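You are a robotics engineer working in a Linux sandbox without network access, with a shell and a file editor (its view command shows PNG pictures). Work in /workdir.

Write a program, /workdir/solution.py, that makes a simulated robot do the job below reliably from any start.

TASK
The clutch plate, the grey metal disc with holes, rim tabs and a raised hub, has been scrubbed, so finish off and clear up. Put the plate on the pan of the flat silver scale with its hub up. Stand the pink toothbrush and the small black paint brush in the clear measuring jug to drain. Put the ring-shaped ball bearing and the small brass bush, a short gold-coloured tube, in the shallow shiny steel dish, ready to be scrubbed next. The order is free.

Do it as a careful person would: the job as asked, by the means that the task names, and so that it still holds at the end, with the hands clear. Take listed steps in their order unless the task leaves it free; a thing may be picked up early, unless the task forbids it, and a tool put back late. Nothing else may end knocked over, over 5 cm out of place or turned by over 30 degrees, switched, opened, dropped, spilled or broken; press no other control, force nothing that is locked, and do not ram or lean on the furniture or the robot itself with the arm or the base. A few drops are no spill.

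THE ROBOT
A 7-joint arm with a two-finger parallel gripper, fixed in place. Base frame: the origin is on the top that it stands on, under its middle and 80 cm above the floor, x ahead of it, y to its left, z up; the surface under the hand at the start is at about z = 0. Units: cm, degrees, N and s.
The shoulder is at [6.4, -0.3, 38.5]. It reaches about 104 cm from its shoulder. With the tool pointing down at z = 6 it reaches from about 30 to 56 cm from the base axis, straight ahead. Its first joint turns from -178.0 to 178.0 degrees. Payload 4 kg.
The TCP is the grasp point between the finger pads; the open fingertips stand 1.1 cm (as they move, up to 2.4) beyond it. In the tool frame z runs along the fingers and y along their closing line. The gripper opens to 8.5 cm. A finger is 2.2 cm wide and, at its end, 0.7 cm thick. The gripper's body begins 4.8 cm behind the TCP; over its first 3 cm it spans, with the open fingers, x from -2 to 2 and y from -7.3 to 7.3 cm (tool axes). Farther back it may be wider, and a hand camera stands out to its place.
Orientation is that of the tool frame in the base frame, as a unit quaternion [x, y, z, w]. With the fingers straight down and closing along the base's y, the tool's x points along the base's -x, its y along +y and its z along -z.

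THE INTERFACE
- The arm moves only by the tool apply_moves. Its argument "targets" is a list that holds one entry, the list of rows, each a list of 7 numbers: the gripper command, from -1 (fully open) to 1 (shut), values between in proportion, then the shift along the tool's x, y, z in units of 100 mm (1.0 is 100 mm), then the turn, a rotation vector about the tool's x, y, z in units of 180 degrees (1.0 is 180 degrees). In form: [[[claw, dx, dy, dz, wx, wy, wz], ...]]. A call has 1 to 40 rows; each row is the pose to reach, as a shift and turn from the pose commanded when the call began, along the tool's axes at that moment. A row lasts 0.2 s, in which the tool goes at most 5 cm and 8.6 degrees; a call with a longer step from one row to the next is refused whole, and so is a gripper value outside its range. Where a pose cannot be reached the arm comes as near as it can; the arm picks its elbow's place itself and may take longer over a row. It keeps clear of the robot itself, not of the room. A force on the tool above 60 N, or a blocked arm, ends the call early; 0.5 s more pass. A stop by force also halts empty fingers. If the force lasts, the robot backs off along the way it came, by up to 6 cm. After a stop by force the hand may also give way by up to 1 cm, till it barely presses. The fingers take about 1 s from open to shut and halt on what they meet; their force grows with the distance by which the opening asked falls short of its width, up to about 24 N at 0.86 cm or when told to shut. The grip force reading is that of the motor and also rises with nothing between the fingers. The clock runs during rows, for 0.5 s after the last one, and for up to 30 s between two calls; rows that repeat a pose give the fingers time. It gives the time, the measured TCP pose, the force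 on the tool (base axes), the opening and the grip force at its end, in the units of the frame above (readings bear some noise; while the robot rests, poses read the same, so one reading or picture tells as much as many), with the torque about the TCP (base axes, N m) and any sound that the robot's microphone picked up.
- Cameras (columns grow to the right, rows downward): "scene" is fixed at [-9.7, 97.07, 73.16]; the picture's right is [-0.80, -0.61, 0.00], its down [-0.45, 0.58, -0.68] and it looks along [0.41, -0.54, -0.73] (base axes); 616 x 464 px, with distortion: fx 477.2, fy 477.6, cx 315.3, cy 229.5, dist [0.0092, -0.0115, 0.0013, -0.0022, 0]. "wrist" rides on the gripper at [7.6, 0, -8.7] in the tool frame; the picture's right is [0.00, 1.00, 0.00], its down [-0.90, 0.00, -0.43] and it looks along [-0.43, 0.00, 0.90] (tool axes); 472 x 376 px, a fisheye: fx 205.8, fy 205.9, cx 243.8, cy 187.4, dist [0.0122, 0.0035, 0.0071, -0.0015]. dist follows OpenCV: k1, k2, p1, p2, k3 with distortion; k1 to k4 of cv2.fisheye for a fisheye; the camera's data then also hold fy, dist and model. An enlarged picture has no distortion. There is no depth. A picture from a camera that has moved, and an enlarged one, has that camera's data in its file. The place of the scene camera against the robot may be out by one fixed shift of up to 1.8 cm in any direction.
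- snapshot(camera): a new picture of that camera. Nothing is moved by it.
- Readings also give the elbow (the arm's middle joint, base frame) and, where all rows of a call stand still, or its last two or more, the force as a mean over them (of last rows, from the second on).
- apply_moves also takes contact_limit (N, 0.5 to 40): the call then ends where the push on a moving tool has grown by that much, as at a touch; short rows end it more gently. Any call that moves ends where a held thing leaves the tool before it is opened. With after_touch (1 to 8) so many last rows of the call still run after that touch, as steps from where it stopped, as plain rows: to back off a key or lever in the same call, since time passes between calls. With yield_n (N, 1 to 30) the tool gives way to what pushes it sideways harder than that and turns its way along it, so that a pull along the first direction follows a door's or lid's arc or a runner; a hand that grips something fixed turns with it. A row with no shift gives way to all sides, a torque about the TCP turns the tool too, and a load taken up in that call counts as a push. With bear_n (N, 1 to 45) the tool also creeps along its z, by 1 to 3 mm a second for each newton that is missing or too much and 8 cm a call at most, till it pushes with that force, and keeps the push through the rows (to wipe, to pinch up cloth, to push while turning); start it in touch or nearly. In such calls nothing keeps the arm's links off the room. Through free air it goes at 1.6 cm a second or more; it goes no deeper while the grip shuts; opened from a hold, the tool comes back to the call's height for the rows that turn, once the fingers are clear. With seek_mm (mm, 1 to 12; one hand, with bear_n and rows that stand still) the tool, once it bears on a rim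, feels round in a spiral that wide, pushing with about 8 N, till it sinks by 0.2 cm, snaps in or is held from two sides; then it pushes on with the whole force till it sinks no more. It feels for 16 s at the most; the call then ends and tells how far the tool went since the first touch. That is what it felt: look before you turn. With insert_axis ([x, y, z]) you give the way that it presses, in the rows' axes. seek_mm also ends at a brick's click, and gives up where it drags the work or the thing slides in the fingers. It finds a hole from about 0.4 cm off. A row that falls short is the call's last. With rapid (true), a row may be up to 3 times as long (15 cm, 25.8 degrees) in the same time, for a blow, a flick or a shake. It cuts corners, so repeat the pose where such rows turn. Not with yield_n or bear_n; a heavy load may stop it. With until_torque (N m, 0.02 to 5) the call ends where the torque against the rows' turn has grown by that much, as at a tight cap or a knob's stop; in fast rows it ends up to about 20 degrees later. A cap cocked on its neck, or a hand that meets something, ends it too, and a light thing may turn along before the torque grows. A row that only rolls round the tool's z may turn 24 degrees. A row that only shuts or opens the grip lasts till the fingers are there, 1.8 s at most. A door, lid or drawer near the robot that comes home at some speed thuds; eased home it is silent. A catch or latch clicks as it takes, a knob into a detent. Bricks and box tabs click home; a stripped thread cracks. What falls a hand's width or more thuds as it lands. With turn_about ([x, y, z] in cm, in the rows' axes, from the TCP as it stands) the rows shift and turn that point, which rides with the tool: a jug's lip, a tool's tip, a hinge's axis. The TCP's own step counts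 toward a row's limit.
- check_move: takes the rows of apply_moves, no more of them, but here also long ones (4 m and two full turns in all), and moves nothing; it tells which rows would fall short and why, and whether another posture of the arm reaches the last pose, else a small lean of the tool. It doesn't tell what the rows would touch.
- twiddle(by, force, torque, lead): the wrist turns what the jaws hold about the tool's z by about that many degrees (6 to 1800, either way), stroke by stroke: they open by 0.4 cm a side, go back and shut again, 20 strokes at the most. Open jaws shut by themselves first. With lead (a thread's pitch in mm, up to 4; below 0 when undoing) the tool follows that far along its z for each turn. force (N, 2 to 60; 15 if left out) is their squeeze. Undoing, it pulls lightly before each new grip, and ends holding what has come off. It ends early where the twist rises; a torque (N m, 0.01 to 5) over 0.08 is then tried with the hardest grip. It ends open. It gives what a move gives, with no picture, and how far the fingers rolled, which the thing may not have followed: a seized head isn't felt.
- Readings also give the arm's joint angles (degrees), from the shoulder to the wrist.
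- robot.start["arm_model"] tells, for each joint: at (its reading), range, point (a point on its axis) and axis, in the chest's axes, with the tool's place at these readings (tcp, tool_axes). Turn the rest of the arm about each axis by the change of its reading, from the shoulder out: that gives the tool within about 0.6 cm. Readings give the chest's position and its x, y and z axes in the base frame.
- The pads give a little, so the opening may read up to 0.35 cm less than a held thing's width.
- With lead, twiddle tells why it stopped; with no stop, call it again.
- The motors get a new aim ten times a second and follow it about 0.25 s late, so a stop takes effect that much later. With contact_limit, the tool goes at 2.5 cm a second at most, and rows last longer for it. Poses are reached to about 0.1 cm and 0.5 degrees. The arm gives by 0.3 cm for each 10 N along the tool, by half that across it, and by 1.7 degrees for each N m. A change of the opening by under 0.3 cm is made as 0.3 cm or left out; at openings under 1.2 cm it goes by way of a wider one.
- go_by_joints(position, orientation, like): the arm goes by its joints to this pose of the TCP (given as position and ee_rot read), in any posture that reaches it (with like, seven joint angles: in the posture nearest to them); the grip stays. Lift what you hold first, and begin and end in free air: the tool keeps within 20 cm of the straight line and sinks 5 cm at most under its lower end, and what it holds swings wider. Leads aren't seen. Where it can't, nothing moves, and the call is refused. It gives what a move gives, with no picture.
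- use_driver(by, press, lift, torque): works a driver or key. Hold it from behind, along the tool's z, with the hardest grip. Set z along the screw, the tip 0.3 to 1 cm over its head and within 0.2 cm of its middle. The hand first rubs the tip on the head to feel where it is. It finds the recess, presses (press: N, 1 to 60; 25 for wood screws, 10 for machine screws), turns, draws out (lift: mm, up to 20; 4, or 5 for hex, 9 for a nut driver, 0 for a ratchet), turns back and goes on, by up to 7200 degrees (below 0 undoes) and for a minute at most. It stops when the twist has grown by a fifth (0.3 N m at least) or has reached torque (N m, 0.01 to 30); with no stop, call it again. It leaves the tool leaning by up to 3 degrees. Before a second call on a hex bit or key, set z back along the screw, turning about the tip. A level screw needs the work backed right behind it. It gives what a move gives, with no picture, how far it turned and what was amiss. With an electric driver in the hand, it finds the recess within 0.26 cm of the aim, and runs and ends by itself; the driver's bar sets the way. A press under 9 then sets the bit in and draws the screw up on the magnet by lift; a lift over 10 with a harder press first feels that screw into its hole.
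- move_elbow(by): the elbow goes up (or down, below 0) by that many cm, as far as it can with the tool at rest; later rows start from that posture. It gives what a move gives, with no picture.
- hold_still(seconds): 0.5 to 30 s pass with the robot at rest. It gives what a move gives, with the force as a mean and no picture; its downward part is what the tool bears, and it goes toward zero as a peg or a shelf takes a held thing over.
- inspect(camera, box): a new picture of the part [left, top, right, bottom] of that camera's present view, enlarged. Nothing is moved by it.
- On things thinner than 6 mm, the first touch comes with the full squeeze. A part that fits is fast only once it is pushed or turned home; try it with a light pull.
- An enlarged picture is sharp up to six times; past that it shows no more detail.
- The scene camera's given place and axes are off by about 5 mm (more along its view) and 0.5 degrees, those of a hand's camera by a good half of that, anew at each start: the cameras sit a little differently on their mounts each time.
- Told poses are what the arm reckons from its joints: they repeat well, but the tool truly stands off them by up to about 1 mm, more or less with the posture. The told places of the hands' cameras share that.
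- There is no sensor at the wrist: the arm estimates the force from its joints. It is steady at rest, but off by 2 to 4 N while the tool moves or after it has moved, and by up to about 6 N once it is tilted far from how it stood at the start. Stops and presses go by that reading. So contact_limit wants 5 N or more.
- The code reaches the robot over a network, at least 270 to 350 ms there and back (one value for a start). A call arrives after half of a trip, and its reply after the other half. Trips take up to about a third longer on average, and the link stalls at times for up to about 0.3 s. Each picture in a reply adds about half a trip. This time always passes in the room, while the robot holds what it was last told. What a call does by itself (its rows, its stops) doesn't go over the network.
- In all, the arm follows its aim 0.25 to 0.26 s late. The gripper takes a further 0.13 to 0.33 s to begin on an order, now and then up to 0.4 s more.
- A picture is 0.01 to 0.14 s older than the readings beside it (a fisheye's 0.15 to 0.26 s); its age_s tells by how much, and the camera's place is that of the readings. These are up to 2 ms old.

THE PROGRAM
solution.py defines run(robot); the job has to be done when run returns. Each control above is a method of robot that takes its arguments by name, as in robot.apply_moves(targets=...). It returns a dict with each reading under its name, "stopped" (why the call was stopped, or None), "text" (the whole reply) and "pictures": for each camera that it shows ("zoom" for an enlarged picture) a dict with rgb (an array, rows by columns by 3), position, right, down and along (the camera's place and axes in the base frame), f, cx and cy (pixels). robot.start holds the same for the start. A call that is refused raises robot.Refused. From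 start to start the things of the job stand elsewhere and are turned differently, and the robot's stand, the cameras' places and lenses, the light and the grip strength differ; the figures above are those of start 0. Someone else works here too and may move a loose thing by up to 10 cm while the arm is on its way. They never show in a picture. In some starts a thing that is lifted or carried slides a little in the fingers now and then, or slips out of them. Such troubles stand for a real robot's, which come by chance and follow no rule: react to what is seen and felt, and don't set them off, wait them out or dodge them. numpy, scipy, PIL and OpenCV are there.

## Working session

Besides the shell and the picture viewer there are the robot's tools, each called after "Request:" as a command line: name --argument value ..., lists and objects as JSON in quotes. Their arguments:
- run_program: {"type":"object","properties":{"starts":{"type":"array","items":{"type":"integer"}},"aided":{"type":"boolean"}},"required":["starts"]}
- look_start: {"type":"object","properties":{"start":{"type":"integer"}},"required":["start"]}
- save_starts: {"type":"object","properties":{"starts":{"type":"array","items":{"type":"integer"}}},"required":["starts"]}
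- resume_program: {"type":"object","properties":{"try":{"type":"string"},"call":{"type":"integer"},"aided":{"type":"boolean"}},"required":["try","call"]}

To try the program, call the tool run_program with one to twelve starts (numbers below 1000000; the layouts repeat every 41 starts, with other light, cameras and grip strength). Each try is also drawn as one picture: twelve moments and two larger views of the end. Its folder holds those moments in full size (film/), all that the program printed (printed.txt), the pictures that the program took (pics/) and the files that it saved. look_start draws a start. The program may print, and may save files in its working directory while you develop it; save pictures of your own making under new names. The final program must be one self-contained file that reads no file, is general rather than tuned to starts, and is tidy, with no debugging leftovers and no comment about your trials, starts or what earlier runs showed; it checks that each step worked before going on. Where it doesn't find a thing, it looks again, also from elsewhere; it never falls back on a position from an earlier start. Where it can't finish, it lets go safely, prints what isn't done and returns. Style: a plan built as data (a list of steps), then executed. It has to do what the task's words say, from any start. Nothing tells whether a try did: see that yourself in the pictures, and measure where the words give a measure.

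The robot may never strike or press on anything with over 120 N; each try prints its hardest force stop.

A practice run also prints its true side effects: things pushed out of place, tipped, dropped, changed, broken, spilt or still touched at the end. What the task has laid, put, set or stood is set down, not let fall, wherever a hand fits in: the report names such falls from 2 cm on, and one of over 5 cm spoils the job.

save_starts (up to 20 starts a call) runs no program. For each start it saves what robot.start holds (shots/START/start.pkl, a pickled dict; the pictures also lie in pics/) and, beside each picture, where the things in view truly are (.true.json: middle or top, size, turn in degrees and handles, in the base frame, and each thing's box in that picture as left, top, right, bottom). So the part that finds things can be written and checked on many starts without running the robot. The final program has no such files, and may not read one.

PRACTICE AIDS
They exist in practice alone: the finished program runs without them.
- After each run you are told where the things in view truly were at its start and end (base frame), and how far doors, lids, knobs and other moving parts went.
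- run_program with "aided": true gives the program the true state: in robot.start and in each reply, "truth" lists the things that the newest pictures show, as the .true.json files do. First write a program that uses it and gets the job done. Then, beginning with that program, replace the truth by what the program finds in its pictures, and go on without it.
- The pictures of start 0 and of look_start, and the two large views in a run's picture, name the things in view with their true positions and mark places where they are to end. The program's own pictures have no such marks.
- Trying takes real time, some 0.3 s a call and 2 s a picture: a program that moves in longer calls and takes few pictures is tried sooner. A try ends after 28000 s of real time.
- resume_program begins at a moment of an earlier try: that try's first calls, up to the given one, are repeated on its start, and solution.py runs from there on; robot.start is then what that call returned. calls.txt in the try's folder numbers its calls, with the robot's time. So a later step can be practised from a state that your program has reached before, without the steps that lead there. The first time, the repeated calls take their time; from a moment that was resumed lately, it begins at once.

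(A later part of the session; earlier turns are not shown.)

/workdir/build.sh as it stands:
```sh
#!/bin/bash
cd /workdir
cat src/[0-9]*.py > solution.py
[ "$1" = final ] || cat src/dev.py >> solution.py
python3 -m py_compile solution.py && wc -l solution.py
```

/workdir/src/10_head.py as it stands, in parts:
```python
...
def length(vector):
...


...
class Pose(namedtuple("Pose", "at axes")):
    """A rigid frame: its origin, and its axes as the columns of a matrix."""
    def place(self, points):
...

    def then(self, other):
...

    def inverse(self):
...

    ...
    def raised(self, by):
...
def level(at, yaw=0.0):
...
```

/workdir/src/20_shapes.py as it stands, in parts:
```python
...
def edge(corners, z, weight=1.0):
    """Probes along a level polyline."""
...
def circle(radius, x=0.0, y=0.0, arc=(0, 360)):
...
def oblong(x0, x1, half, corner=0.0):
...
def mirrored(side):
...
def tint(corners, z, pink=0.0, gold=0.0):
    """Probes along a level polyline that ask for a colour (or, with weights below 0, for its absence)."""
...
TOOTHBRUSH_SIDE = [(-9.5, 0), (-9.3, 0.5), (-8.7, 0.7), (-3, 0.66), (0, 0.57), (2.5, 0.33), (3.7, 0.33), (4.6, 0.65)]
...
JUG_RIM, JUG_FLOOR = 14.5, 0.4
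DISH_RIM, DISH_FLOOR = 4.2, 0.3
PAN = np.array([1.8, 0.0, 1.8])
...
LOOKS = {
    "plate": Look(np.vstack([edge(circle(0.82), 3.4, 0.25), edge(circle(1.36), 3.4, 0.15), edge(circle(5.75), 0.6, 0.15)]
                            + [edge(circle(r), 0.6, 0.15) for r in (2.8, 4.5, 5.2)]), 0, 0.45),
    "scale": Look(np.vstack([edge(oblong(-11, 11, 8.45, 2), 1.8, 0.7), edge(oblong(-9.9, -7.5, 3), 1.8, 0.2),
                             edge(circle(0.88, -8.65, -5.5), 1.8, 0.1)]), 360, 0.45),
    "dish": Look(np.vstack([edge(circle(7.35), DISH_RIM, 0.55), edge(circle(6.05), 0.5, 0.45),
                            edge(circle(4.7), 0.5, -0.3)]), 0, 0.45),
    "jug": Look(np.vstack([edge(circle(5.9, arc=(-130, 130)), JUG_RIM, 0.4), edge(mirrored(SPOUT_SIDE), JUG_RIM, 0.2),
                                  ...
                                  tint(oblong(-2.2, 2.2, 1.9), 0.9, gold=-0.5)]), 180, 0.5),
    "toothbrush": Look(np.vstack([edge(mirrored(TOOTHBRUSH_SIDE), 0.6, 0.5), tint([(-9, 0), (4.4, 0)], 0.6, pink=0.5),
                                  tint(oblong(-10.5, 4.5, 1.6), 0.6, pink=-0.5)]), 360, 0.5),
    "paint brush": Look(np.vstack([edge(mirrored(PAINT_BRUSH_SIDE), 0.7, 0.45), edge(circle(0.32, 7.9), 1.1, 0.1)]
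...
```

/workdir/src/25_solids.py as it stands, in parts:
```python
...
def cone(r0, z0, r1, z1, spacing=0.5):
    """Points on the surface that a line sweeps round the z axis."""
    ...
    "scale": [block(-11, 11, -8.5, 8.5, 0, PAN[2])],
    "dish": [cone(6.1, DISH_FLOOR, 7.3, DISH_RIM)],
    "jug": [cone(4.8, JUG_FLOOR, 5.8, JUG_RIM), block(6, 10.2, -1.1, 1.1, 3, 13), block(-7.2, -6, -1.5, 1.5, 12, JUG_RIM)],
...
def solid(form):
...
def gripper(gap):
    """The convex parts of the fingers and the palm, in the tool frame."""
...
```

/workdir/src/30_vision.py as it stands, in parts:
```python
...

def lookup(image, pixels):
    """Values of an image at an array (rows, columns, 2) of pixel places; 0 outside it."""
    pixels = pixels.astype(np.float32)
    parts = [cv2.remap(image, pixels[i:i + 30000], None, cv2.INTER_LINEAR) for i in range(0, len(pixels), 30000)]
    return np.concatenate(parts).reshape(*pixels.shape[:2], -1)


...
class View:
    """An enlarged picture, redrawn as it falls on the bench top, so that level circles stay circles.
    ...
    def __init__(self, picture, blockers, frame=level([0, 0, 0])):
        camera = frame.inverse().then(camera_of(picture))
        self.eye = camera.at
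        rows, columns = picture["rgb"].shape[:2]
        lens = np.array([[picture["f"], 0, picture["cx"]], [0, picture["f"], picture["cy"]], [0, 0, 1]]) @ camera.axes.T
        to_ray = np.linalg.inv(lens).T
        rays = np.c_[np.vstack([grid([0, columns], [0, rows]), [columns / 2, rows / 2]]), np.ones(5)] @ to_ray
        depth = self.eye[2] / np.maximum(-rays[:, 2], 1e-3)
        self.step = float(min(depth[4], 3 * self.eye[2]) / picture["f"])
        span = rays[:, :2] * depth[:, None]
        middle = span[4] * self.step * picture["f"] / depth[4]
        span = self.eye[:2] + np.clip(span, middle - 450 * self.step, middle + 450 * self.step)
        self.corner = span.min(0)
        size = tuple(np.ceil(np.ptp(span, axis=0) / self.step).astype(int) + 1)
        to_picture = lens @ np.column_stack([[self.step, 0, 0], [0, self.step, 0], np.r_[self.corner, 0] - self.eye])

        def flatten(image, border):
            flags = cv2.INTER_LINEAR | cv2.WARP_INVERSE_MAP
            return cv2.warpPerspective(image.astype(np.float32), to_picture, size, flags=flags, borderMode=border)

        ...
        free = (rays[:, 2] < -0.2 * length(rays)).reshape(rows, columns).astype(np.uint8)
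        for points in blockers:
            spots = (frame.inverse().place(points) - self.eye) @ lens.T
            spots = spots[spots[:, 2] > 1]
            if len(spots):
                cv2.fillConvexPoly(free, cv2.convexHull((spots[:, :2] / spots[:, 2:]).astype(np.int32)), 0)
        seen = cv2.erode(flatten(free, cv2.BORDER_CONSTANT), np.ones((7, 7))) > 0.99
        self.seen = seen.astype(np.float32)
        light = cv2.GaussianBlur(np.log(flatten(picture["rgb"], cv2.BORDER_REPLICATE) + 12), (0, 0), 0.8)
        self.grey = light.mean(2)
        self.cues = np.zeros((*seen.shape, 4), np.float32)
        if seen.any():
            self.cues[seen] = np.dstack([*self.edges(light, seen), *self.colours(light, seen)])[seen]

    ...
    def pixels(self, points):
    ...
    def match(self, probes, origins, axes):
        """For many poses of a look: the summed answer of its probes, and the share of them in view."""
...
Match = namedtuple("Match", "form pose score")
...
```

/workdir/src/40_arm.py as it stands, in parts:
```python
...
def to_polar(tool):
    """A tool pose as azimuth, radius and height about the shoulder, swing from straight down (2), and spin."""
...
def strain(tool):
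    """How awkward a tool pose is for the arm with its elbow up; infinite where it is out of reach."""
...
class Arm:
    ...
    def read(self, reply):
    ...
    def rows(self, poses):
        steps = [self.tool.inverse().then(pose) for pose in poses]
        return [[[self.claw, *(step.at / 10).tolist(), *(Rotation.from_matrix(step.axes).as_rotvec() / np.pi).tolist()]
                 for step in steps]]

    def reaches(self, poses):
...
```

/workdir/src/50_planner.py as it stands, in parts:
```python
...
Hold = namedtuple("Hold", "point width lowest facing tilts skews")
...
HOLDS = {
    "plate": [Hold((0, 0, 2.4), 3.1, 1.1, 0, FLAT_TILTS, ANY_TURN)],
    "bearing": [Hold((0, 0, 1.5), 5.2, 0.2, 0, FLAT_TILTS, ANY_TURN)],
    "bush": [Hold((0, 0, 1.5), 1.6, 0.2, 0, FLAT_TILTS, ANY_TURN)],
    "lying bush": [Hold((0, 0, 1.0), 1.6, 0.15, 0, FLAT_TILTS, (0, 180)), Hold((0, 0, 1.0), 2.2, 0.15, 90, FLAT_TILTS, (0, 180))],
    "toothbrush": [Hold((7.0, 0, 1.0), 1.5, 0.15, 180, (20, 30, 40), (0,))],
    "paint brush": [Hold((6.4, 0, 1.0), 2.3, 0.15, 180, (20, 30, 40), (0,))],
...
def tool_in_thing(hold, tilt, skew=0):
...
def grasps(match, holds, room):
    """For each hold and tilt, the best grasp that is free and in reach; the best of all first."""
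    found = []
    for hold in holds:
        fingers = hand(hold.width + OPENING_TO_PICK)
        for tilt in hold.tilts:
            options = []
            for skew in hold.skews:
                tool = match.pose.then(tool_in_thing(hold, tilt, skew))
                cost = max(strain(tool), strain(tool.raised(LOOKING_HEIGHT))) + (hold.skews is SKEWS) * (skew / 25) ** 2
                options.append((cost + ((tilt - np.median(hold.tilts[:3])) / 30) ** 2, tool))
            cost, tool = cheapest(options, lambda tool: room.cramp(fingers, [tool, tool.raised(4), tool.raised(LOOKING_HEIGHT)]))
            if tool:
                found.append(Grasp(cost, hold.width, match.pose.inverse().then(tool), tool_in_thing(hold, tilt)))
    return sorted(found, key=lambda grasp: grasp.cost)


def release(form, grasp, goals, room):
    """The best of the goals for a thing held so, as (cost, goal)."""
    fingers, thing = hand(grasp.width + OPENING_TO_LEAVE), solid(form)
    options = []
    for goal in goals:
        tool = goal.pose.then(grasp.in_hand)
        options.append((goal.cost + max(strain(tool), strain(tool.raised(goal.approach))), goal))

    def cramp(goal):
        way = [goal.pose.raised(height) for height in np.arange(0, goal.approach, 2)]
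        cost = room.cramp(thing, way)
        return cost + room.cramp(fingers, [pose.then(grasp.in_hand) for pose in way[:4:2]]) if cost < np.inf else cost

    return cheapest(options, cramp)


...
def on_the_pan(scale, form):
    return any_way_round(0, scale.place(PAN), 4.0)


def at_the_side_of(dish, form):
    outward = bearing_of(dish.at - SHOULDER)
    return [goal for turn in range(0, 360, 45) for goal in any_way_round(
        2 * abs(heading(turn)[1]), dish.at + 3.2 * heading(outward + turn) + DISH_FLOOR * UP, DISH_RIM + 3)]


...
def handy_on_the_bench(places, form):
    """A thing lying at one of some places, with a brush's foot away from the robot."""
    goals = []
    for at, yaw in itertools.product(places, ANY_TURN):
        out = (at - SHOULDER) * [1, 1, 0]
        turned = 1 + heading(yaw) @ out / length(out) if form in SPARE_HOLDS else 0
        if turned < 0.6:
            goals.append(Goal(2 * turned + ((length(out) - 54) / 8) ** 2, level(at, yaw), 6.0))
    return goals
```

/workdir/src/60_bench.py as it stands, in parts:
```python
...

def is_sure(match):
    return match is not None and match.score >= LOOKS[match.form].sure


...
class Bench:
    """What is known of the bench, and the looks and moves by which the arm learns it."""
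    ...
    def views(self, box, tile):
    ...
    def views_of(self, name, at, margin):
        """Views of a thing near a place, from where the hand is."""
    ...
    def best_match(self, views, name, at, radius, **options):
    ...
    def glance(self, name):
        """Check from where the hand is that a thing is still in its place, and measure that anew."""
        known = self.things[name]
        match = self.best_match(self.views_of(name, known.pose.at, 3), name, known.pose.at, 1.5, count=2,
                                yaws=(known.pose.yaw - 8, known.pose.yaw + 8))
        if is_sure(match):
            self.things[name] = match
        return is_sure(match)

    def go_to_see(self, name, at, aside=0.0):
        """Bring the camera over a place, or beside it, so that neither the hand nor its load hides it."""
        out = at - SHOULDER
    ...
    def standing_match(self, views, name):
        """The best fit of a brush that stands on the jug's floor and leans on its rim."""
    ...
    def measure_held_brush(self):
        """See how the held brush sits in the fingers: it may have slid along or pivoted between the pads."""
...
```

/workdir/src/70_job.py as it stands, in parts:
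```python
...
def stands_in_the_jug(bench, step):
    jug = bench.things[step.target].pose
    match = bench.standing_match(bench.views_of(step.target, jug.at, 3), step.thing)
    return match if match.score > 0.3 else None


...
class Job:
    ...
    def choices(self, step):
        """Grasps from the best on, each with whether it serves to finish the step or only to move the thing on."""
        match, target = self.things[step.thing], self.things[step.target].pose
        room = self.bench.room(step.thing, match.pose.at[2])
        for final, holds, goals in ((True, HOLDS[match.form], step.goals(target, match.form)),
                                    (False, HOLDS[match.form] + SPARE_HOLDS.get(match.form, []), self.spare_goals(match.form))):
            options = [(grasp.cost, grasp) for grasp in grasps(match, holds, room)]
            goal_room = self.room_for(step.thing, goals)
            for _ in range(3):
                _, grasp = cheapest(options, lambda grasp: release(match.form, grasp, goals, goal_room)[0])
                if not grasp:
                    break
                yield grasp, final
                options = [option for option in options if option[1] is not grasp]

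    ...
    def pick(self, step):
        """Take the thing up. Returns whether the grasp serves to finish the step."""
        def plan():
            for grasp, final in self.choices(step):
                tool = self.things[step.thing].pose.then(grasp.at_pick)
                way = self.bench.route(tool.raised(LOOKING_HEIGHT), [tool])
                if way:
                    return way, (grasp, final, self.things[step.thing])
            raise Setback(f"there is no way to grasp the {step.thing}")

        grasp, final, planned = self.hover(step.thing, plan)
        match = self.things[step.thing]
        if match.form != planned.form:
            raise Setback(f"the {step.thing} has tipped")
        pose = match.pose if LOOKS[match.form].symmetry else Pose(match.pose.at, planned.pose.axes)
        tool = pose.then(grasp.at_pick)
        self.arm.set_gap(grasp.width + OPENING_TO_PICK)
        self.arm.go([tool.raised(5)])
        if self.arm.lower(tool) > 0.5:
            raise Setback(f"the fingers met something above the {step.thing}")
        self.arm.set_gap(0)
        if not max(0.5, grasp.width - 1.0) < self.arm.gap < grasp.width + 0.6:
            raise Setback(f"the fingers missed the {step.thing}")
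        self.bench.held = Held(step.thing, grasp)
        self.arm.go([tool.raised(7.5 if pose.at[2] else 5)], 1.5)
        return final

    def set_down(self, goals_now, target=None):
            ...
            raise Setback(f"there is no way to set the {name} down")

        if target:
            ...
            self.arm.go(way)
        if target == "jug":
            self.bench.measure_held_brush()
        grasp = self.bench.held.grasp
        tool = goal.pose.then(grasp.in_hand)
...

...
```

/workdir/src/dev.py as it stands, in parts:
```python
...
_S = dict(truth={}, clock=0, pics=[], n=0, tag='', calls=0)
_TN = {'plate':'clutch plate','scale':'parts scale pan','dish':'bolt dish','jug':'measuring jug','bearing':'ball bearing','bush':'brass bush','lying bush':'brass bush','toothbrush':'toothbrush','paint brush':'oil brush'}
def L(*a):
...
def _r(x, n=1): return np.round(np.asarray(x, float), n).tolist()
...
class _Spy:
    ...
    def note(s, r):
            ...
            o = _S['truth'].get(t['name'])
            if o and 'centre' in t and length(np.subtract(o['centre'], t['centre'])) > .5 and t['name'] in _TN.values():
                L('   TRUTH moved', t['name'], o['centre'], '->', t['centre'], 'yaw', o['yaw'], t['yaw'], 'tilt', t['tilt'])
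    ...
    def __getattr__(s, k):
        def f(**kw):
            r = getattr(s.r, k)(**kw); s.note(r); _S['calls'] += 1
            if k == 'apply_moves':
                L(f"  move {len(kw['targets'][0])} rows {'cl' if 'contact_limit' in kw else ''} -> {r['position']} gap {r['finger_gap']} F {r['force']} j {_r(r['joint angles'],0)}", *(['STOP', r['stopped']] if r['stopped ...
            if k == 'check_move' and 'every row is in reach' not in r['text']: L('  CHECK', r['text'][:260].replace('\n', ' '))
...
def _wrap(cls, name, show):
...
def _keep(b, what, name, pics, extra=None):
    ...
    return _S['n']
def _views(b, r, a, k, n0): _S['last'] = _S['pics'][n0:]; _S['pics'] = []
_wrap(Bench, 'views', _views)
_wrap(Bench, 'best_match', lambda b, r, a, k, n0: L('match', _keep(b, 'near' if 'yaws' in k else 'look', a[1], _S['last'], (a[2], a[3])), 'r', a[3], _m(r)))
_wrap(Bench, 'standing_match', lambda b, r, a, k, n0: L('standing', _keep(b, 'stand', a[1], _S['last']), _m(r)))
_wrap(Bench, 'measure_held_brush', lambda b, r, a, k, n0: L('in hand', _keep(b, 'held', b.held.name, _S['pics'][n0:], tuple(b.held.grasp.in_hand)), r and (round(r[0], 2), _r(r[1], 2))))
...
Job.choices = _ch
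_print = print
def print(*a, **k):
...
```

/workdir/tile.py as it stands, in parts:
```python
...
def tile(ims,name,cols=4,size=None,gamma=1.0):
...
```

```bash
cd /workdir && python3 - <<'E'
def sub(f,*pairs):
    s=open(f).read()
    for a,b in zip(pairs[::2],pairs[1::2]):
        assert a in s,(f,a); s=s.replace(a,b)
    open(f,'w').write(s)
open('sub.py','w').write('''def sub(f,*pairs):
    f='/workdir/src/'+f; s=open(f).read()
    for a,b in zip(pairs[::2],pairs[1::2]):
        assert a in s,(f,a); s=s.replace(a,b)
    open(f,'w').write(s)
''')
sub('src/20_shapes.py','DISH_RIM, DISH_FLOOR = 4.2, 0.3','DISH_RIM, DISH_FLOOR = 4.2, 1.4',
'''edge(circle(7.35), DISH_RIM, 0.55), edge(circle(6.05), 0.5, 0.45),
                            edge(circle(4.7), 0.5, -0.3)''','''edge(circle(7.45), DISH_RIM, 0.55), edge(circle(6.3), DISH_FLOOR, 0.45),
                            edge(circle(4.7), DISH_FLOOR, -0.3)''',
'''edge(mirrored(TOOTHBRUSH_SIDE), 0.6, 0.5), tint([(-9, 0), (4.4, 0)], 0.6, pink=0.5),
                                  tint(oblong(-10.5, 4.5, 1.6), 0.6, pink=-0.5)]''','''edge(mirrored(TOOTHBRUSH_SIDE), 0.6, 0.5), tint([(-9, 0), (4.4, 0)], 0.6, pink=0.35),
                                  tint([(-9.3, 0), (-8.5, 0)], 0.6, pink=0.15), tint([(-9.9, 0), (-11, 0)], 0.6, pink=-0.2),
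                                  tint(oblong(-10.5, 4.5, 1.6), 0.6, pink=-0.5)]''')
sub('src/25_solids.py','cone(6.1, DISH_FLOOR, 7.3, DISH_RIM)','cone(6.3, DISH_FLOOR, 7.3, DISH_RIM)')
sub('src/30_vision.py','''        self.step = float(min(depth[4], 3 * self.eye[2]) / picture["f"])
        span = rays[:, :2] * depth[:, None]
        middle = span[4] * self.step * picture["f"] / depth[4]
''','''        pixel = min(depth[4], 3 * self.eye[2]) / picture["f"]
        self.step = float(max(pixel, FINEST))
        span = rays[:, :2] * depth[:, None]
        middle = span[4] * pixel * picture["f"] / depth[4]
''','''        light = cv2.GaussianBlur(np.log(flatten(picture["rgb"], cv2.BORDER_REPLICATE) + 12), (0, 0), 0.8)
''','''        rgb = cv2.GaussianBlur(picture["rgb"].astype(np.float32), (0, 0), 0.5 * (self.step / pixel - 1) + 0.1)
        light = cv2.GaussianBlur(np.log(flatten(rgb, cv2.BORDER_REPLICATE) + 12), (0, 0), 0.8)
''','def lookup(','''FINEST = 0.045  # cm to a pixel: the looks are not exact enough for finer detail


def lookup(''')
sub('src/40_arm.py','''        steps = [self.tool.inverse().then(pose) for pose in poses]
        return [[[self.claw, *(step.at / 10).tolist(), *(Rotation.from_matrix(step.axes).as_rotvec() / np.pi).tolist()]
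                 for step in steps]]
''','''        rows, last = [], np.zeros(3)
        for pose in poses:
            step = self.tool.inverse().then(pose)
            turn = Rotation.from_matrix(step.axes).as_rotvec() / np.pi
            last = min(turn, turn - 2 * turn / max(length(turn), 1e-9), key=lambda same: length(same - last) + (length(same) > 1.99))
            rows.append([self.claw, *(step.at / 10).tolist(), *last.tolist()])
        return [rows]
''')
E
cat > kk.py <<'E'
import pickle,glob,sys,time,os
os.chdir('/workdir')
for f in sorted(glob.glob('src/[0-9]*.py')): exec(open(f).read())
from tile import tile
class FakeArm(Arm):
    def __init__(s,d): s.tool=Pose(*d['tool']); s.gap=d['gap']; s.pics=d['pics']
    def box_round(s,p): return None
    def pictures(s,b,t): return s.pics
def load(run,n):
    d=pickle.load(open(glob.glob(f'runs/{run}/k{n:03d}_*.pkl')[0],'rb'))
    b=Bench.__new__(Bench); b.arm=FakeArm(d); b.things={k:Match(v[0],Pose(*v[1]),v[2]) for k,v in d['things'].items()}
    b.held=None; b.load=lambda:d['load']
    c=f'runs/{run}/clutter.npy'; b.clutter=np.load(c).astype(float) if os.path.exists(c) else np.zeros((0,3))
    return b,d
def draw(view,probes,pose):
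    im=np.clip((view.grey-view.grey[view.seen>0].min())/np.ptp(view.grey[view.seen>0])*255,0,255).astype('u1') if view.seen.any() else view.seen.astype('u1')
    im=cv2.cvtColor(im,cv2.COLOR_GRAY2BGR); im[view.seen==0]//=3
    for (u,v),w in zip(view.pixels(pose.place(probes[:,:3])),probes[:,6:].sum(1)): cv2.circle(im,(int(u),int(v)),1,(0,255,0) if w>0 else (0,0,255),-1)
    return im
E
cat > t6.py <<'E'
from kk import *
b,d=load('010_start0',24)
b.held=Held('toothbrush',Grasp(0,1.5,None,Pose(*d['extra'])))
b.held=Held('toothbrush',Grasp(0,1.5,None,tool_in_thing(HOLDS['toothbrush'][0],30)))
exp=b.arm.tool.then(b.held.grasp.in_hand.inverse())
print(b.measure_held_brush())
vs=[View(p,[b.arm.tool.place(q) for q in gripper(b.arm.gap)],exp) for p in d['pics']]
ims=[draw(v,LOOKS['toothbrush'].probes,level([0,0,0])) for v in vs]
for n in (13,17):
    b,d=load('010_start0',n); vs=b.views(None,0); m=b.best_match(vs,d['name'],d['extra'][0],1.5,count=2); print(m.score,m.pose.at,sum(v.match(LOOKS[m.form].probes,m.pose.at[None],m.pose.axes[None])[1] for v in vs))
    ims+=[draw(v,LOOKS[m.form].probes,m.pose) for v in vs]
tile(ims,'my/a.png',5,size=320)
E
python3 t6.py
```

```text
(0.8979840320652578, array([-1.3  , -0.15 , -0.225, -3.   ,  0.25 ]))
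0.5963231464322737 [16.66544006 68.50163294  0.        ] [0.65694209]
0.4207327895572542 [42.66544006 64.83913294  0.        ] [0.47639144]
```

View /workdir/my/a.png

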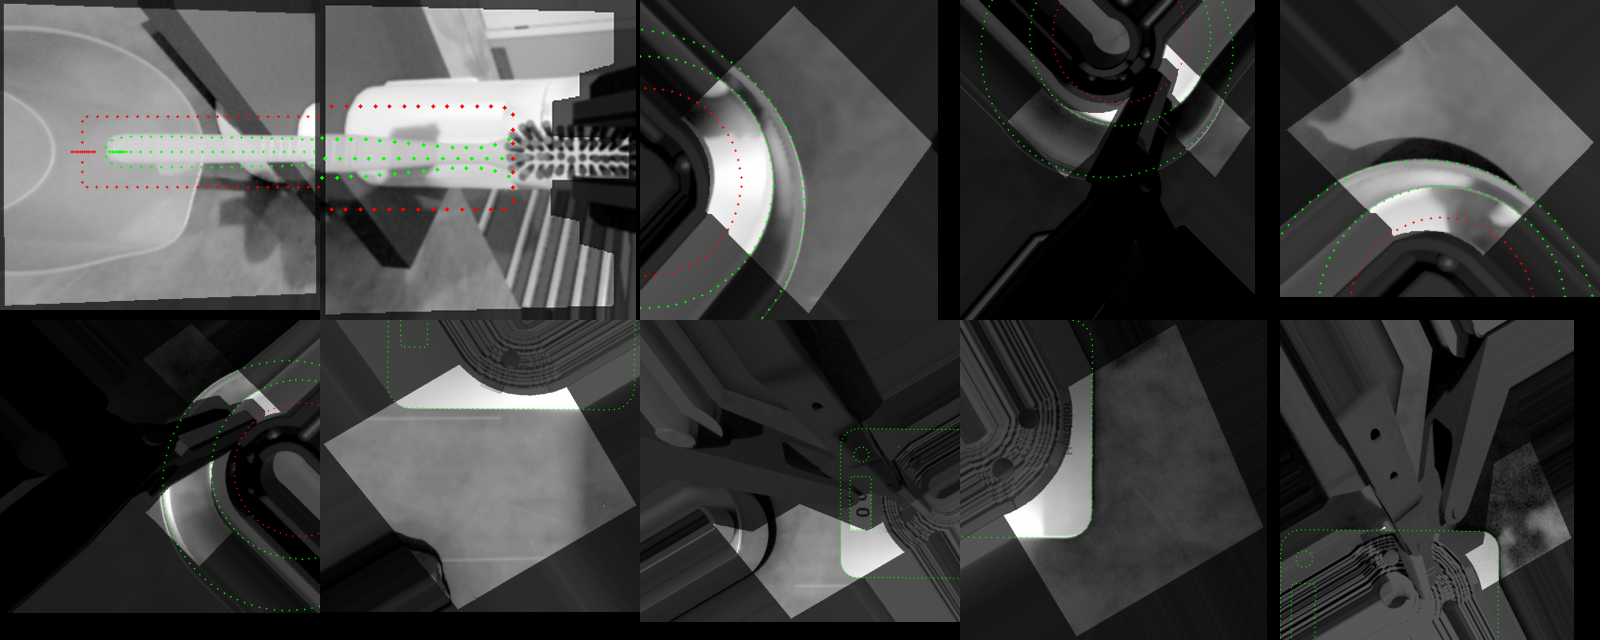

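```bash
cd /workdir && python3 - <<'E'
from sub import sub
sub('50_planner.py','3.1, 1.1, 0, FLAT','3.1, 0.9, 0, FLAT','Hold((0, 0, 1.5), 5.2, 0.2,','Hold((0, 0, 1.2), 5.2, 0.05,','Hold((0, 0, 1.5), 1.6, 0.2,','Hold((0, 0, 1.4), 1.6, 0.05,',', 0.15, ',', 0.05, ',
'((tilt - np.median(hold.tilts[:3])) / 30) ** 2','((tilt - hold.tilts[0]) / 25) ** 2','(20, 30, 40)','(30, 20, 40)',
'''def release(form, grasp, goals, room):
    """The best of the goals for a thing held so, as (cost, goal)."""''','''def release(form, grasp, goals, room, spin):
    """The best of the goals for a thing held so, by a hand that has that spin, as (cost, goal)."""''',
'''        options.append((goal.cost + max(strain(tool), strain(tool.raised(goal.approach))), goal))
''','''        cost = max(strain(tool), strain(tool.raised(goal.approach)))
        if cost < np.inf:
            options.append((goal.cost + cost + ((to_polar(tool)[5] - spin) / 100) ** 2, goal))
''','DISH_RIM + 3)','DISH_RIM - DISH_FLOOR + 1.5)','scale.place(PAN), 4.0)','scale.place(PAN), 2.0)','level(at, yaw), 6.0)','level(at, yaw), 2.5)',
'way[:4:2]','way[:3]')
sub('60_bench.py','''        match = self.best_match(self.views_of(name, known.pose.at, 3), name, known.pose.at, 1.5, count=2,
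                                yaws=(known.pose.yaw - 8, known.pose.yaw + 8))
        if is_sure(match):
            self.things[name] = match
        return is_sure(match)
''','''        match = self.best_match(self.views_of(name, known.pose.at, 3), name, known.pose.at, 1.5, count=2,
                                yaws=(known.pose.yaw - 8, known.pose.yaw + 8))
        if not is_sure(match, 0.8):
            match = self.best_match(self.views_of(name, known.pose.at, 12), name, known.pose.at, 12)
        if is_sure(match, 0.8):
            self.things[name] = match
        return is_sure(match, 0.8)
''','''def is_sure(match):
    return match is not None and match.score >= LOOKS[match.form].sure''','''def is_sure(match, share=1.0):
    return match is not None and match.score >= share * LOOKS[match.form].sure''')
sub('70_job.py','''    match = bench.standing_match(bench.views_of(step.target, jug.at, 3), step.thing)
''','''    views = []
    for aside in (-16, 16):
        bench.go_to_see(step.target, jug.at, aside)
        views += bench.views(bench.arm.box_round(jug.place(cone(6, 0, 9, 20, 3))), 190)
    match = bench.standing_match(views, step.thing)
''','release(match.form, grasp, goals, goal_room)[0])','release(match.form, grasp, goals, goal_room,\n                                                                    to_polar(match.pose.then(grasp.at_pick))[5])[0])',
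'release(form, grasp, goals, room)','release(form, grasp, goals, room, to_polar(self.arm.tool)[5])',
'tool.raised(7.5 if pose.at[2] else 5)','tool.raised(4.3 if pose.at[2] else 2.5)',
"        if target == \"jug\":\n            self.bench.measure_held_brush()\n","        if target == \"jug\":\n            self.bench.measure_held_brush()\n")
sub('dev.py',"def _views(b, r, a, k, n0): _S['last'] = _S['pics'][n0:]; _S['pics'] = []","def _views(b, r, a, k, n0): _S['prev'] = _S.get('last', []); _S['last'] = _S['pics'][n0:]; _S['pics'] = []",
"_keep(b, 'stand', a[1], _S['last'])","_keep(b, 'stand', a[1], _S['prev'] + _S['last'])",
"""            if o and 'centre' in t and length""","""            held = _S.get('bench') and _S['bench'].held
            if held and _TN[held.name] == t['name']:
                if 'position' in r:
                    tool = Pose(np.array(r['position']), Rotation.from_quat(r['ee_rot']).as_matrix())
                    want = tool.then(held.grasp.in_hand.inverse()); pts = solid(held.name)
                    off = want.inverse().place(t['centre']) - [0, 0, pts[:, 2].max() / 2]
                    el = np.degrees(np.arcsin(abs(want.axes[2, 0]))) if 'brush' in held.name else np.degrees(np.arccos(min(1, want.axes[2, 2])))
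                    _S['inhand'] = f"INHAND {_r(off, 2)} tilt {t['tilt']}/{el:.0f}"
            elif o and 'centre' in t and length""",
"""            if k == 'apply_moves':
                L(f"  move {len(kw['targets'][0])} rows {'cl' if 'contact_limit' in kw else ''} -> {r['position']} gap {r['finger_gap']} F {r['force']} j {_r(r['joint angles'],0)}", *(['STOP', r['stopped']] if r['stopped'] else []),""",
"""            if k == 'apply_moves':
                L(f"  move {len(kw['targets'][0])}{'cl' if 'contact_limit' in kw else ''} {_r(r['position'])} gap {r['finger_gap']} {r['gripper_force']:.0f}N Fz {r['force'][2]} j {[round(j) for j in r['joint angles']]}".replace(', ', ','), _S.pop('inhand', ''), *(['STOP', r['stopped'][:60]] if r['stopped'] else []),""",
"_print = print","_wrap(Bench, '__init__', lambda b, r, a, k, n0: _S.update(bench=b))\n_print = print")
E
./build.sh
```

```text
1208 solution.py
```

Request:
run_program --starts '[1,3,8,0]' --aided true

```text
Error executing tool 'run_program': timeout
```

```bash
cd /workdir; ls -lat runs | head; for d in runs/012*; do echo $d; tail -3 $d/log.txt | cut -c1-160; done; ps aux --sort=-%cpu | head -5 | cut -c1-150
```

```text
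total 188
drwxr-xr-x  4 agent agent 36864 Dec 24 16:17 012_start1
drwxr-xr-x  4 agent agent 36864 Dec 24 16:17 012_start3
drwxr-xr-x  4 agent agent  4096 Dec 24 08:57 012_start0
drwxr-xr-x  4 agent agent  4096 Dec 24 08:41 012_start8
drwxr-xr-x 29 agent agent  4096 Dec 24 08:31 .
drwxr-xr-x  9 agent agent  4096 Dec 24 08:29 ..
drwxr-xr-x  4 agent agent  4096 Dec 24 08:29 011_start0
drwxr-xr-x  4 agent agent  4096 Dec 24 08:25 010_start0
drwxr-xr-x  4 agent agent  4096 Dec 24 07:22 009_start0
runs/012_start0
[1033  1920s cpu 179]   move 12 [17.5,25.8,37.4] gap 8.51 0N Fz 0.3 j [57,-1,-9,114,0,67,1] 
[1034  1920s cpu 180] standing 76 paint brush 0.49 at [21.2, 16.4, 8.2] yaw 100 lean 24 | err [-21.44, -22.08] yaw -129 z 0.7 tilt 0
[1034  1920s cpu 180] PRINT Done: stand the paint brush in the jug
runs/012_start1
[14685 26849s cpu1107]   move 5 [61.8,5.2,12.4] gap 8.53 0N Fz 0.1 j [6,51,1,82,-1,47,-5] 
[14687 26849s cpu1107] match 873 r 1.5 paint brush 0.44 at [59.0, 5.6, 0.0] yaw 180 | err [-0.09, 0.25] yaw -0 z 0.7 tilt 0
[14688 26852s cpu1107]   move 4 [61.8,5.2,12.4] gap 6.45 0N Fz 0.0 j [6,51,1,82,-1,47,-5] 
runs/012_start3
[13803 26202s cpu1481] CHOICE paint brush STAGING cost 0.00 tilt 0 at [-2.8, 0.0, 2.4] width 4.0
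[13804 26202s cpu1481] route to [38.0, 57.0, 12.0, 0.0, -0.0, -8.0] (3, 'top', 12)
[13805 26205s cpu1481]   move 5 [50.6,34.6,12.4] gap 8.47 0N Fz -4.7 j [36,52,-4,80,4,48,-11] 
runs/012_start8
[337   640s cpu 126]   move 12 [26.1,19.9,37.4] gap 8.53 0N Fz 0.5 j [26,-1,-18,114,0,67,1] 
[338   640s cpu 127] standing 31 paint brush 0.44 at [25.5, 10.7, 8.2] yaw 79 lean 23 | err [-27.82, -16.79] yaw -132 z 0.7 tilt 0
[338   640s cpu 127] PRINT Done: stand the paint brush in the jug
USER       PID %CPU %MEM    VSZ   RSS TTY      STAT START   TIME COMMAND
root         1  0.4  0.3  64684 12664 ?        S<Ll 06:47   3:05 /process_api --firecracker-init --addr 0.0.0.0:2024 --max-ws-buffer-size 32768 --bloc
root      2951  0.4  0.0      0     0 ?        I    17:10   0:00 [kdamond.0]
root      2841  0.0  0.0      0     0 ?        I    11:00   0:04 [kworker/0:0-virtio_vsock]
```

```bash
cd /workdir && df -h . | tail -1; for d in runs/012_start1 runs/012_start3; do ls $d/k*.pkl | awk -F'/k' '{split($2,a,"_"); if (a[1]+0>45) print $0}' | xargs rm -f; rm -rf $d/pics; head -420 $d/log.txt > /tmp/l && mv /tmp/l $d/log.txt; done
cat > lg.sh <<'E'
#!/bin/bash
# compact log: lg.sh RUN [pattern]
grep -E "${2:-PRINT|STOP|CHOICE|TRUTH|INHAND|in hand|standing|CHECK|Trace}" /workdir/runs/$1/log.txt | sed -E 's/ cpu *[0-9]+//; s/ j \[[^]]*\]//; s/  +/ /g; s/, /,/g' | cut -c1-${3:-170}
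E
chmod +x lg.sh; for s in 1 3; do echo == $s; ./lg.sh 012_start$s | head -48; done
```

```text
/dev/vda        252G  5.7G   76G   7% /
== 1
[ 81 133s] CHOICE bush final cost 0.16 tilt 10 at [-0.2,-0.1,2.7] width 1.6
[ 90 156s] move 4 [58.9,19.5,5.2] gap 1.6 42N Fz 0.6 INHAND [-0.21,0.03,0.01] tilt 0/0
[ 92 160s] move 13 [66.6,40.8,8.5] gap 1.6 42N Fz -0.9 INHAND [-0.28,-0.01,-0.05] tilt 0/0
[ 97 164s] move 3 [66.9,40.8,8.3] gap 1.6 42N Fz -2.5 INHAND [-0.21,-0.04,-0.04] tilt 0/0
[ 98 166s] move 7cl [66.9,40.9,6.0] gap 1.6 42N Fz -0.4 INHAND [-0.27,0.04,0.01] tilt 0/0
[ 99 169s] move 10cl [66.9,40.9,4.1] gap 1.6 42N Fz 2.7 INHAND [-0.21,0.01,-0.04] tilt 0/0
[100 171s] move 4 [66.9,40.9,4.0] gap 2.92 0N Fz 1.1 INHAND [-0.21,0.01,0.05] tilt 0/0
[106 179s] PRINT Done: put the brass bush in the steel dish
[106 179s] CHOICE bearing final cost 0.00 tilt 0 at [0.0,0.0,2.2] width 5.2
[115 201s] move 4 [41.2,17.6,4.6] gap 5.21 40N Fz 0.2 INHAND [-0.3,0.03,0.01] tilt 1/0
[117 206s] move 14 [62.7,37.8,7.8] gap 5.21 40N Fz -2.4 INHAND [-0.33,-0.03,-0.0] tilt 0/0
[122 210s] move 3 [62.8,37.7,8.0] gap 5.21 39N Fz -2.2 INHAND [-0.32,-0.02,-0.02] tilt 0/0
[123 212s] move 7cl [62.8,37.9,5.5] gap 5.21 40N Fz 0.6 INHAND [-0.29,-0.11,-0.02] tilt 0/0
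[124 215s] move 10cl [62.9,37.8,3.6] gap 5.21 40N Fz 1.6 INHAND [-0.28,-0.05,0.02] tilt 0/0
[125 217s] move 4 [62.9,37.8,3.6] gap 6.49 0N Fz 0.3 INHAND [-0.26,-0.03,0.11] tilt 0/0
[131 224s] PRINT Done: put the ball bearing in the steel dish
[131 224s] CHOICE plate final cost 0.52 tilt 18 at [-0.4,0.0,3.6] width 3.1
[140 244s] move 4 [62.8,6.6,6.0] gap 3.09 42N Fz -3.1 INHAND [-0.22,-0.04,0.05] tilt 0/0
[142 248s] move 12 [80.7,18.0,7.4] gap 3.09 42N Fz -2.6 INHAND [-0.21,-0.01,0.08] tilt 0/0
[147 251s] move 3 [80.9,18.2,7.3] gap 3.09 42N Fz -3.6 INHAND [-0.16,-0.01,0.03] tilt 0/0
[148 255s] move 11cl [80.8,18.1,5.3] gap 3.09 41N Fz -2.4 INHAND [-0.18,-0.06,0.03] tilt 0/0
[149 257s] move 4 [80.8,18.1,5.2] gap 4.41 0N Fz -0.3 INHAND [-0.18,-0.06,0.13] tilt 0/0
[158 264s] PRINT Done: put the clutch plate on the scale's pan,hub up
[158 264s] CHOICE toothbrush final cost 0.49 tilt 30 at [8.0,0.0,2.8] width 1.5
[171 293s] move 4 [55.4,-0.7,5.2] gap 1.6 42N Fz -0.7 INHAND [-0.1,0.0,0.02] tilt 4/0
[173 297s] move 13 [47.3,0.1,26.7] gap 1.6 42N Fz 0.8 INHAND [-0.19,0.06,0.06] tilt 31/27
[174 300s] move 13 [34.0,1.0,35.8] gap 1.6 42N Fz -1.6 INHAND [-0.19,0.1,-0.04] tilt 75/75
[178 300s] in hand 18 (0.91,[-0.82,-0.19,-0.02,-1.5,0.0])
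[179 304s] move 3 [33.9,0.7,36.5] gap 1.6 42N Fz -0.8 INHAND [0.68,0.19,0.16] tilt 73/75
[180 309s] move 18cl [33.9,0.8,28.8] gap 1.6 41N Fz 0.7 INHAND [0.61,0.24,0.16] tilt 73/75
[181 313s] move 18cl [33.9,0.8,21.0] gap 1.6 42N Fz 0.9 INHAND [0.58,0.26,0.18] tilt 74/75
[182 316s] move 11cl [33.8,0.8,19.0] gap 1.6 42N Fz -2.2 INHAND [0.62,0.19,0.23] tilt 74/75
[183 318s] move 4 [33.8,0.7,19.0] gap 2.83 0N Fz -1.9 INHAND [-1.45,1.21,0.26] tilt 85/75
[197 340s] standing 20 toothbrush 0.78 at [33.5,0.0,8.0] yaw 128 lean 33 | err [0.09,0.61] yaw -0 z 8.5 tilt 85
[197 340s] PRINT Done: stand the toothbrush in the jug
[197 340s] CHOICE paint brush STAGING cost 0.37 tilt 0 at [6.4,0.0,2.5] width 2.3
[209 365s] move 4 [74.2,-13.0,5.0] gap 2.48 42N Fz 0.1 INHAND [0.07,0.11,0.05] tilt 0/0
[211 368s] move 13 [53.3,2.1,4.9] gap 2.48 42N Fz -1.0 INHAND [0.03,0.1,0.06] tilt 0/0
[212 370s] move 3 [53.4,2.1,5.0] gap 2.48 42N Fz -1.1 INHAND [0.0,0.05,0.06] tilt 0/0
[213 373s] move 13cl [53.4,2.1,2.6] gap 2.48 42N Fz 2.5 INHAND [-0.02,0.08,0.01] tilt 0/0
[214 375s] move 4 [53.4,2.1,2.4] gap 3.67 0N Fz 0.7 INHAND [-0.03,0.07,0.12] tilt 0/0
[216 380s] CHOICE paint brush STAGING cost 0.03 tilt 0 at [-2.8,0.0,2.4] width 4.0
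[226 398s] move 4 [61.3,6.8,4.8] gap 4.07 41N Fz -1.2 INHAND [-0.06,0.07,-0.05] tilt 0/0
[228 400s] move 7 [61.7,6.0,4.9] gap 4.07 41N Fz -0.7 INHAND [-0.03,-0.0,-0.06] tilt 0/0
[229 402s] move 3 [61.7,6.0,4.9] gap 4.07 41N Fz -0.4 INHAND [-0.02,0.02,-0.05] tilt 0/0
[230 405s] move 13cl [61.7,6.0,2.5] gap 4.07 41N Fz 3.7 INHAND [-0.11,0.06,-0.05] tilt 0/0
[231 408s] move 4 [61.7,6.0,2.5] gap 5.35 0N Fz -0.5 INHAND [-0.03,0.04,-0.06] tilt 0/0
[233 412s] CHOICE paint brush STAGING cost 0.00 tilt 0 at [-2.8,-0.0,2.4] width 4.0
== 3
[ 72 114s] CHOICE bush final cost 0.23 tilt -12 at [0.1,0.3,2.7] width 1.6
[ 81 150s] move 4 [18.3,33.4,5.3] gap 1.6 24N Fz -1.0 INHAND [-0.13,-0.01,0.03] tilt 0/0
[ 83 154s] move 14 [17.9,60.8,8.4] gap 1.6 24N Fz 0.5 INHAND [-0.14,0.07,0.03] tilt 0/0
[ 88 158s] move 3 [18.0,60.7,8.4] gap 1.6 24N Fz -0.2 INHAND [-0.07,0.05,0.01] tilt 0/0
[ 89 160s] move 7cl [18.0,60.7,6.0] gap 1.6 24N Fz 1.3 INHAND [-0.04,0.06,0.01] tilt 0/0
[ 90 163s] move 10cl [18.1,60.8,4.1] gap 1.6 24N Fz 0.5 INHAND [-0.11,0.13,0.01] tilt 0/0
[ 91 165s] move 4 [18.1,60.8,4.1] gap 2.89 0N Fz 0.4 INHAND [-0.12,0.14,0.02] tilt 0/0
[ 97 173s] PRINT Done: put the brass bush in the steel dish
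[ 97 173s] CHOICE bearing final cost 0.24 tilt -12 at [0.1,0.2,2.4] width 5.2
[106 197s] move 4 [23.9,17.9,4.9] gap 5.17 23N Fz -0.6 INHAND [-0.13,0.0,0.07] tilt 1/0
[108 203s] move 22 [16.9,65.0,8.3] gap 5.17 24N Fz -1.8 INHAND [-0.01,0.14,-0.01] tilt 0/0
[113 207s] move 3 [16.8,65.3,8.1] gap 5.17 24N Fz -1.4 INHAND [-0.02,0.14,0.06] tilt 0/0
[114 209s] move 7cl [16.9,65.3,5.7] gap 5.17 24N Fz -0.4 INHAND [0.01,0.07,-0.01] tilt 0/0
[115 212s] move 10cl [16.9,65.4,3.8] gap 5.17 23N Fz 0.7 INHAND [-0.05,0.11,0.03] tilt 0/0
[116 214s] move 4 [16.9,65.4,3.8] gap 6.48 0N Fz -0.3 INHAND [0.04,0.01,0.07] tilt 0/0
[122 223s] PRINT Done: put the ball bearing in the steel dish
[122 223s] CHOICE plate final cost 0.00 tilt 0 at [0.0,0.0,3.3] width 3.1
[131 243s] move 4 [37.9,36.1,5.8] gap 3.08 24N Fz -4.4 INHAND [-0.02,0.02,-0.05] tilt 0/0
[133 247s] move 12 [45.2,55.0,7.0] gap 3.08 24N Fz -2.3 INHAND [0.02,0.09,-0.09] tilt 0/0
[145 259s] move 12 [36.6,45.2,30.2] gap 3.08 24N Fz -4.1 INHAND [-0.03,0.07,-0.08] tilt 10/10
[151 267s] move 12 [45.1,55.1,7.1] gap 3.08 24N Fz -1.1 INHAND [0.02,0.13,-0.1] tilt 0/0
[156 271s] move 3 [44.8,55.0,7.2] gap 3.08 24N Fz -1.5 INHAND [0.03,0.08,-0.08] tilt 0/0
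[157 274s] move 11cl [44.9,55.0,5.2] gap 3.08 24N Fz 0.8 INHAND [-0.03,0.09,-0.08] tilt 0/0
[158 276s] move 4 [44.9,55.0,5.0] gap 4.45 0N Fz 0.8 INHAND [-0.02,0.1,0.12] tilt 0/0
[167 284s] PRINT Done: put the clutch plate on the scale's pan,hub up
[167 284s] CHOICE toothbrush final cost 0.40 tilt 30 at [8.0,0.0,2.8] width 1.5
[180 313s] move 4 [39.2,23.4,5.2] gap 1.6 24N Fz -4.3 INHAND [-0.17,0.07,0.06] tilt 2/0
[182 319s] move 21 [28.1,3.7,35.7] gap 1.6 23N Fz 1.2 INHAND [-0.13,-0.01,0.0] tilt 75/75
[186 319s] in hand 20 (0.92,[-1.08,0.13,0.15,-3.19,0.0])
[187 323s] move 3 [27.7,4.1,36.8] gap 1.6 24N Fz -1.3 INHAND [0.94,-0.21,0.18] tilt 72/75
[188 327s] move 18cl [27.8,4.1,29.0] gap 1.6 24N Fz 0.5 INHAND [0.92,-0.12,0.15] tilt 72/75
[189 332s] move 18cl [27.8,4.1,21.2] gap 1.6 23N Fz 0.6 INHAND [0.89,-0.16,0.23] tilt 71/75
[190 335s] move 11cl [27.8,4.0,19.2] gap 1.6 24N Fz 0.4 INHAND [0.91,-0.18,0.14] tilt 72/75
[191 337s] move 4 [27.8,4.0,19.2] gap 2.75 0N Fz 0.6 INHAND [-1.53,-1.5,-0.0] tilt 86/75
[203 358s] standing 22 toothbrush 0.86 at [28.5,3.9,8.0] yaw 124 lean 35 | err [-1.0,-0.41] yaw 2 z 8.4 tilt 86
[203 358s] PRINT Done: stand the toothbrush in the jug
[203 358s] CHOICE paint brush STAGING cost 0.07 tilt 0 at [6.4,0.0,2.5] width 2.3
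[212 380s] move 4 [60.2,36.0,5.0] gap 2.49 24N Fz -0.3 INHAND [0.1,0.08,0.04] tilt 0/0
[214 385s] move 18 [42.1,34.8,5.0] gap 2.49 24N Fz -0.6 INHAND [0.18,0.02,0.06] tilt 0/0
[215 386s] move 3 [42.0,35.0,5.0] gap 2.49 24N Fz -0.2 INHAND [0.22,-0.03,-0.01] tilt 0/0
[216 390s] move 13cl [42.0,34.9,2.5] gap 2.49 24N Fz 0.5 INHAND [0.15,0.01,0.07] tilt 0/0
[217 392s] move 4 [42.0,34.9,2.5] gap 3.55 0N Fz 0.3 INHAND [0.27,0.03,0.06] tilt 0/0
[219 396s] CHOICE paint brush STAGING cost 0.13 tilt 0 at [-2.8,0.0,2.4] width 4.0
[230 421s] move 4 [50.4,32.4,4.9] gap 4.12 24N Fz -0.5 INHAND [-0.23,-0.01,0.06] tilt 0/0
[232 424s] move 11 [50.6,34.7,4.9] gap 4.12 23N Fz -0.8 INHAND [-0.23,-0.09,0.03] tilt 0/0
[233 426s] move 3 [50.6,34.6,4.9] gap 4.12 24N Fz -0.3 INHAND [-0.28,-0.03,0.04] tilt 0/0
[234 430s] move 13cl [50.7,34.7,2.4] gap 4.12 24N Fz 0.4 INHAND [-0.29,-0.06,0.03] tilt 0/0
[235 432s] move 4 [50.7,34.7,2.3] gap 5.28 0N Fz -0.1 INHAND [-0.28,-0.05,0.14] tilt 0/0
```

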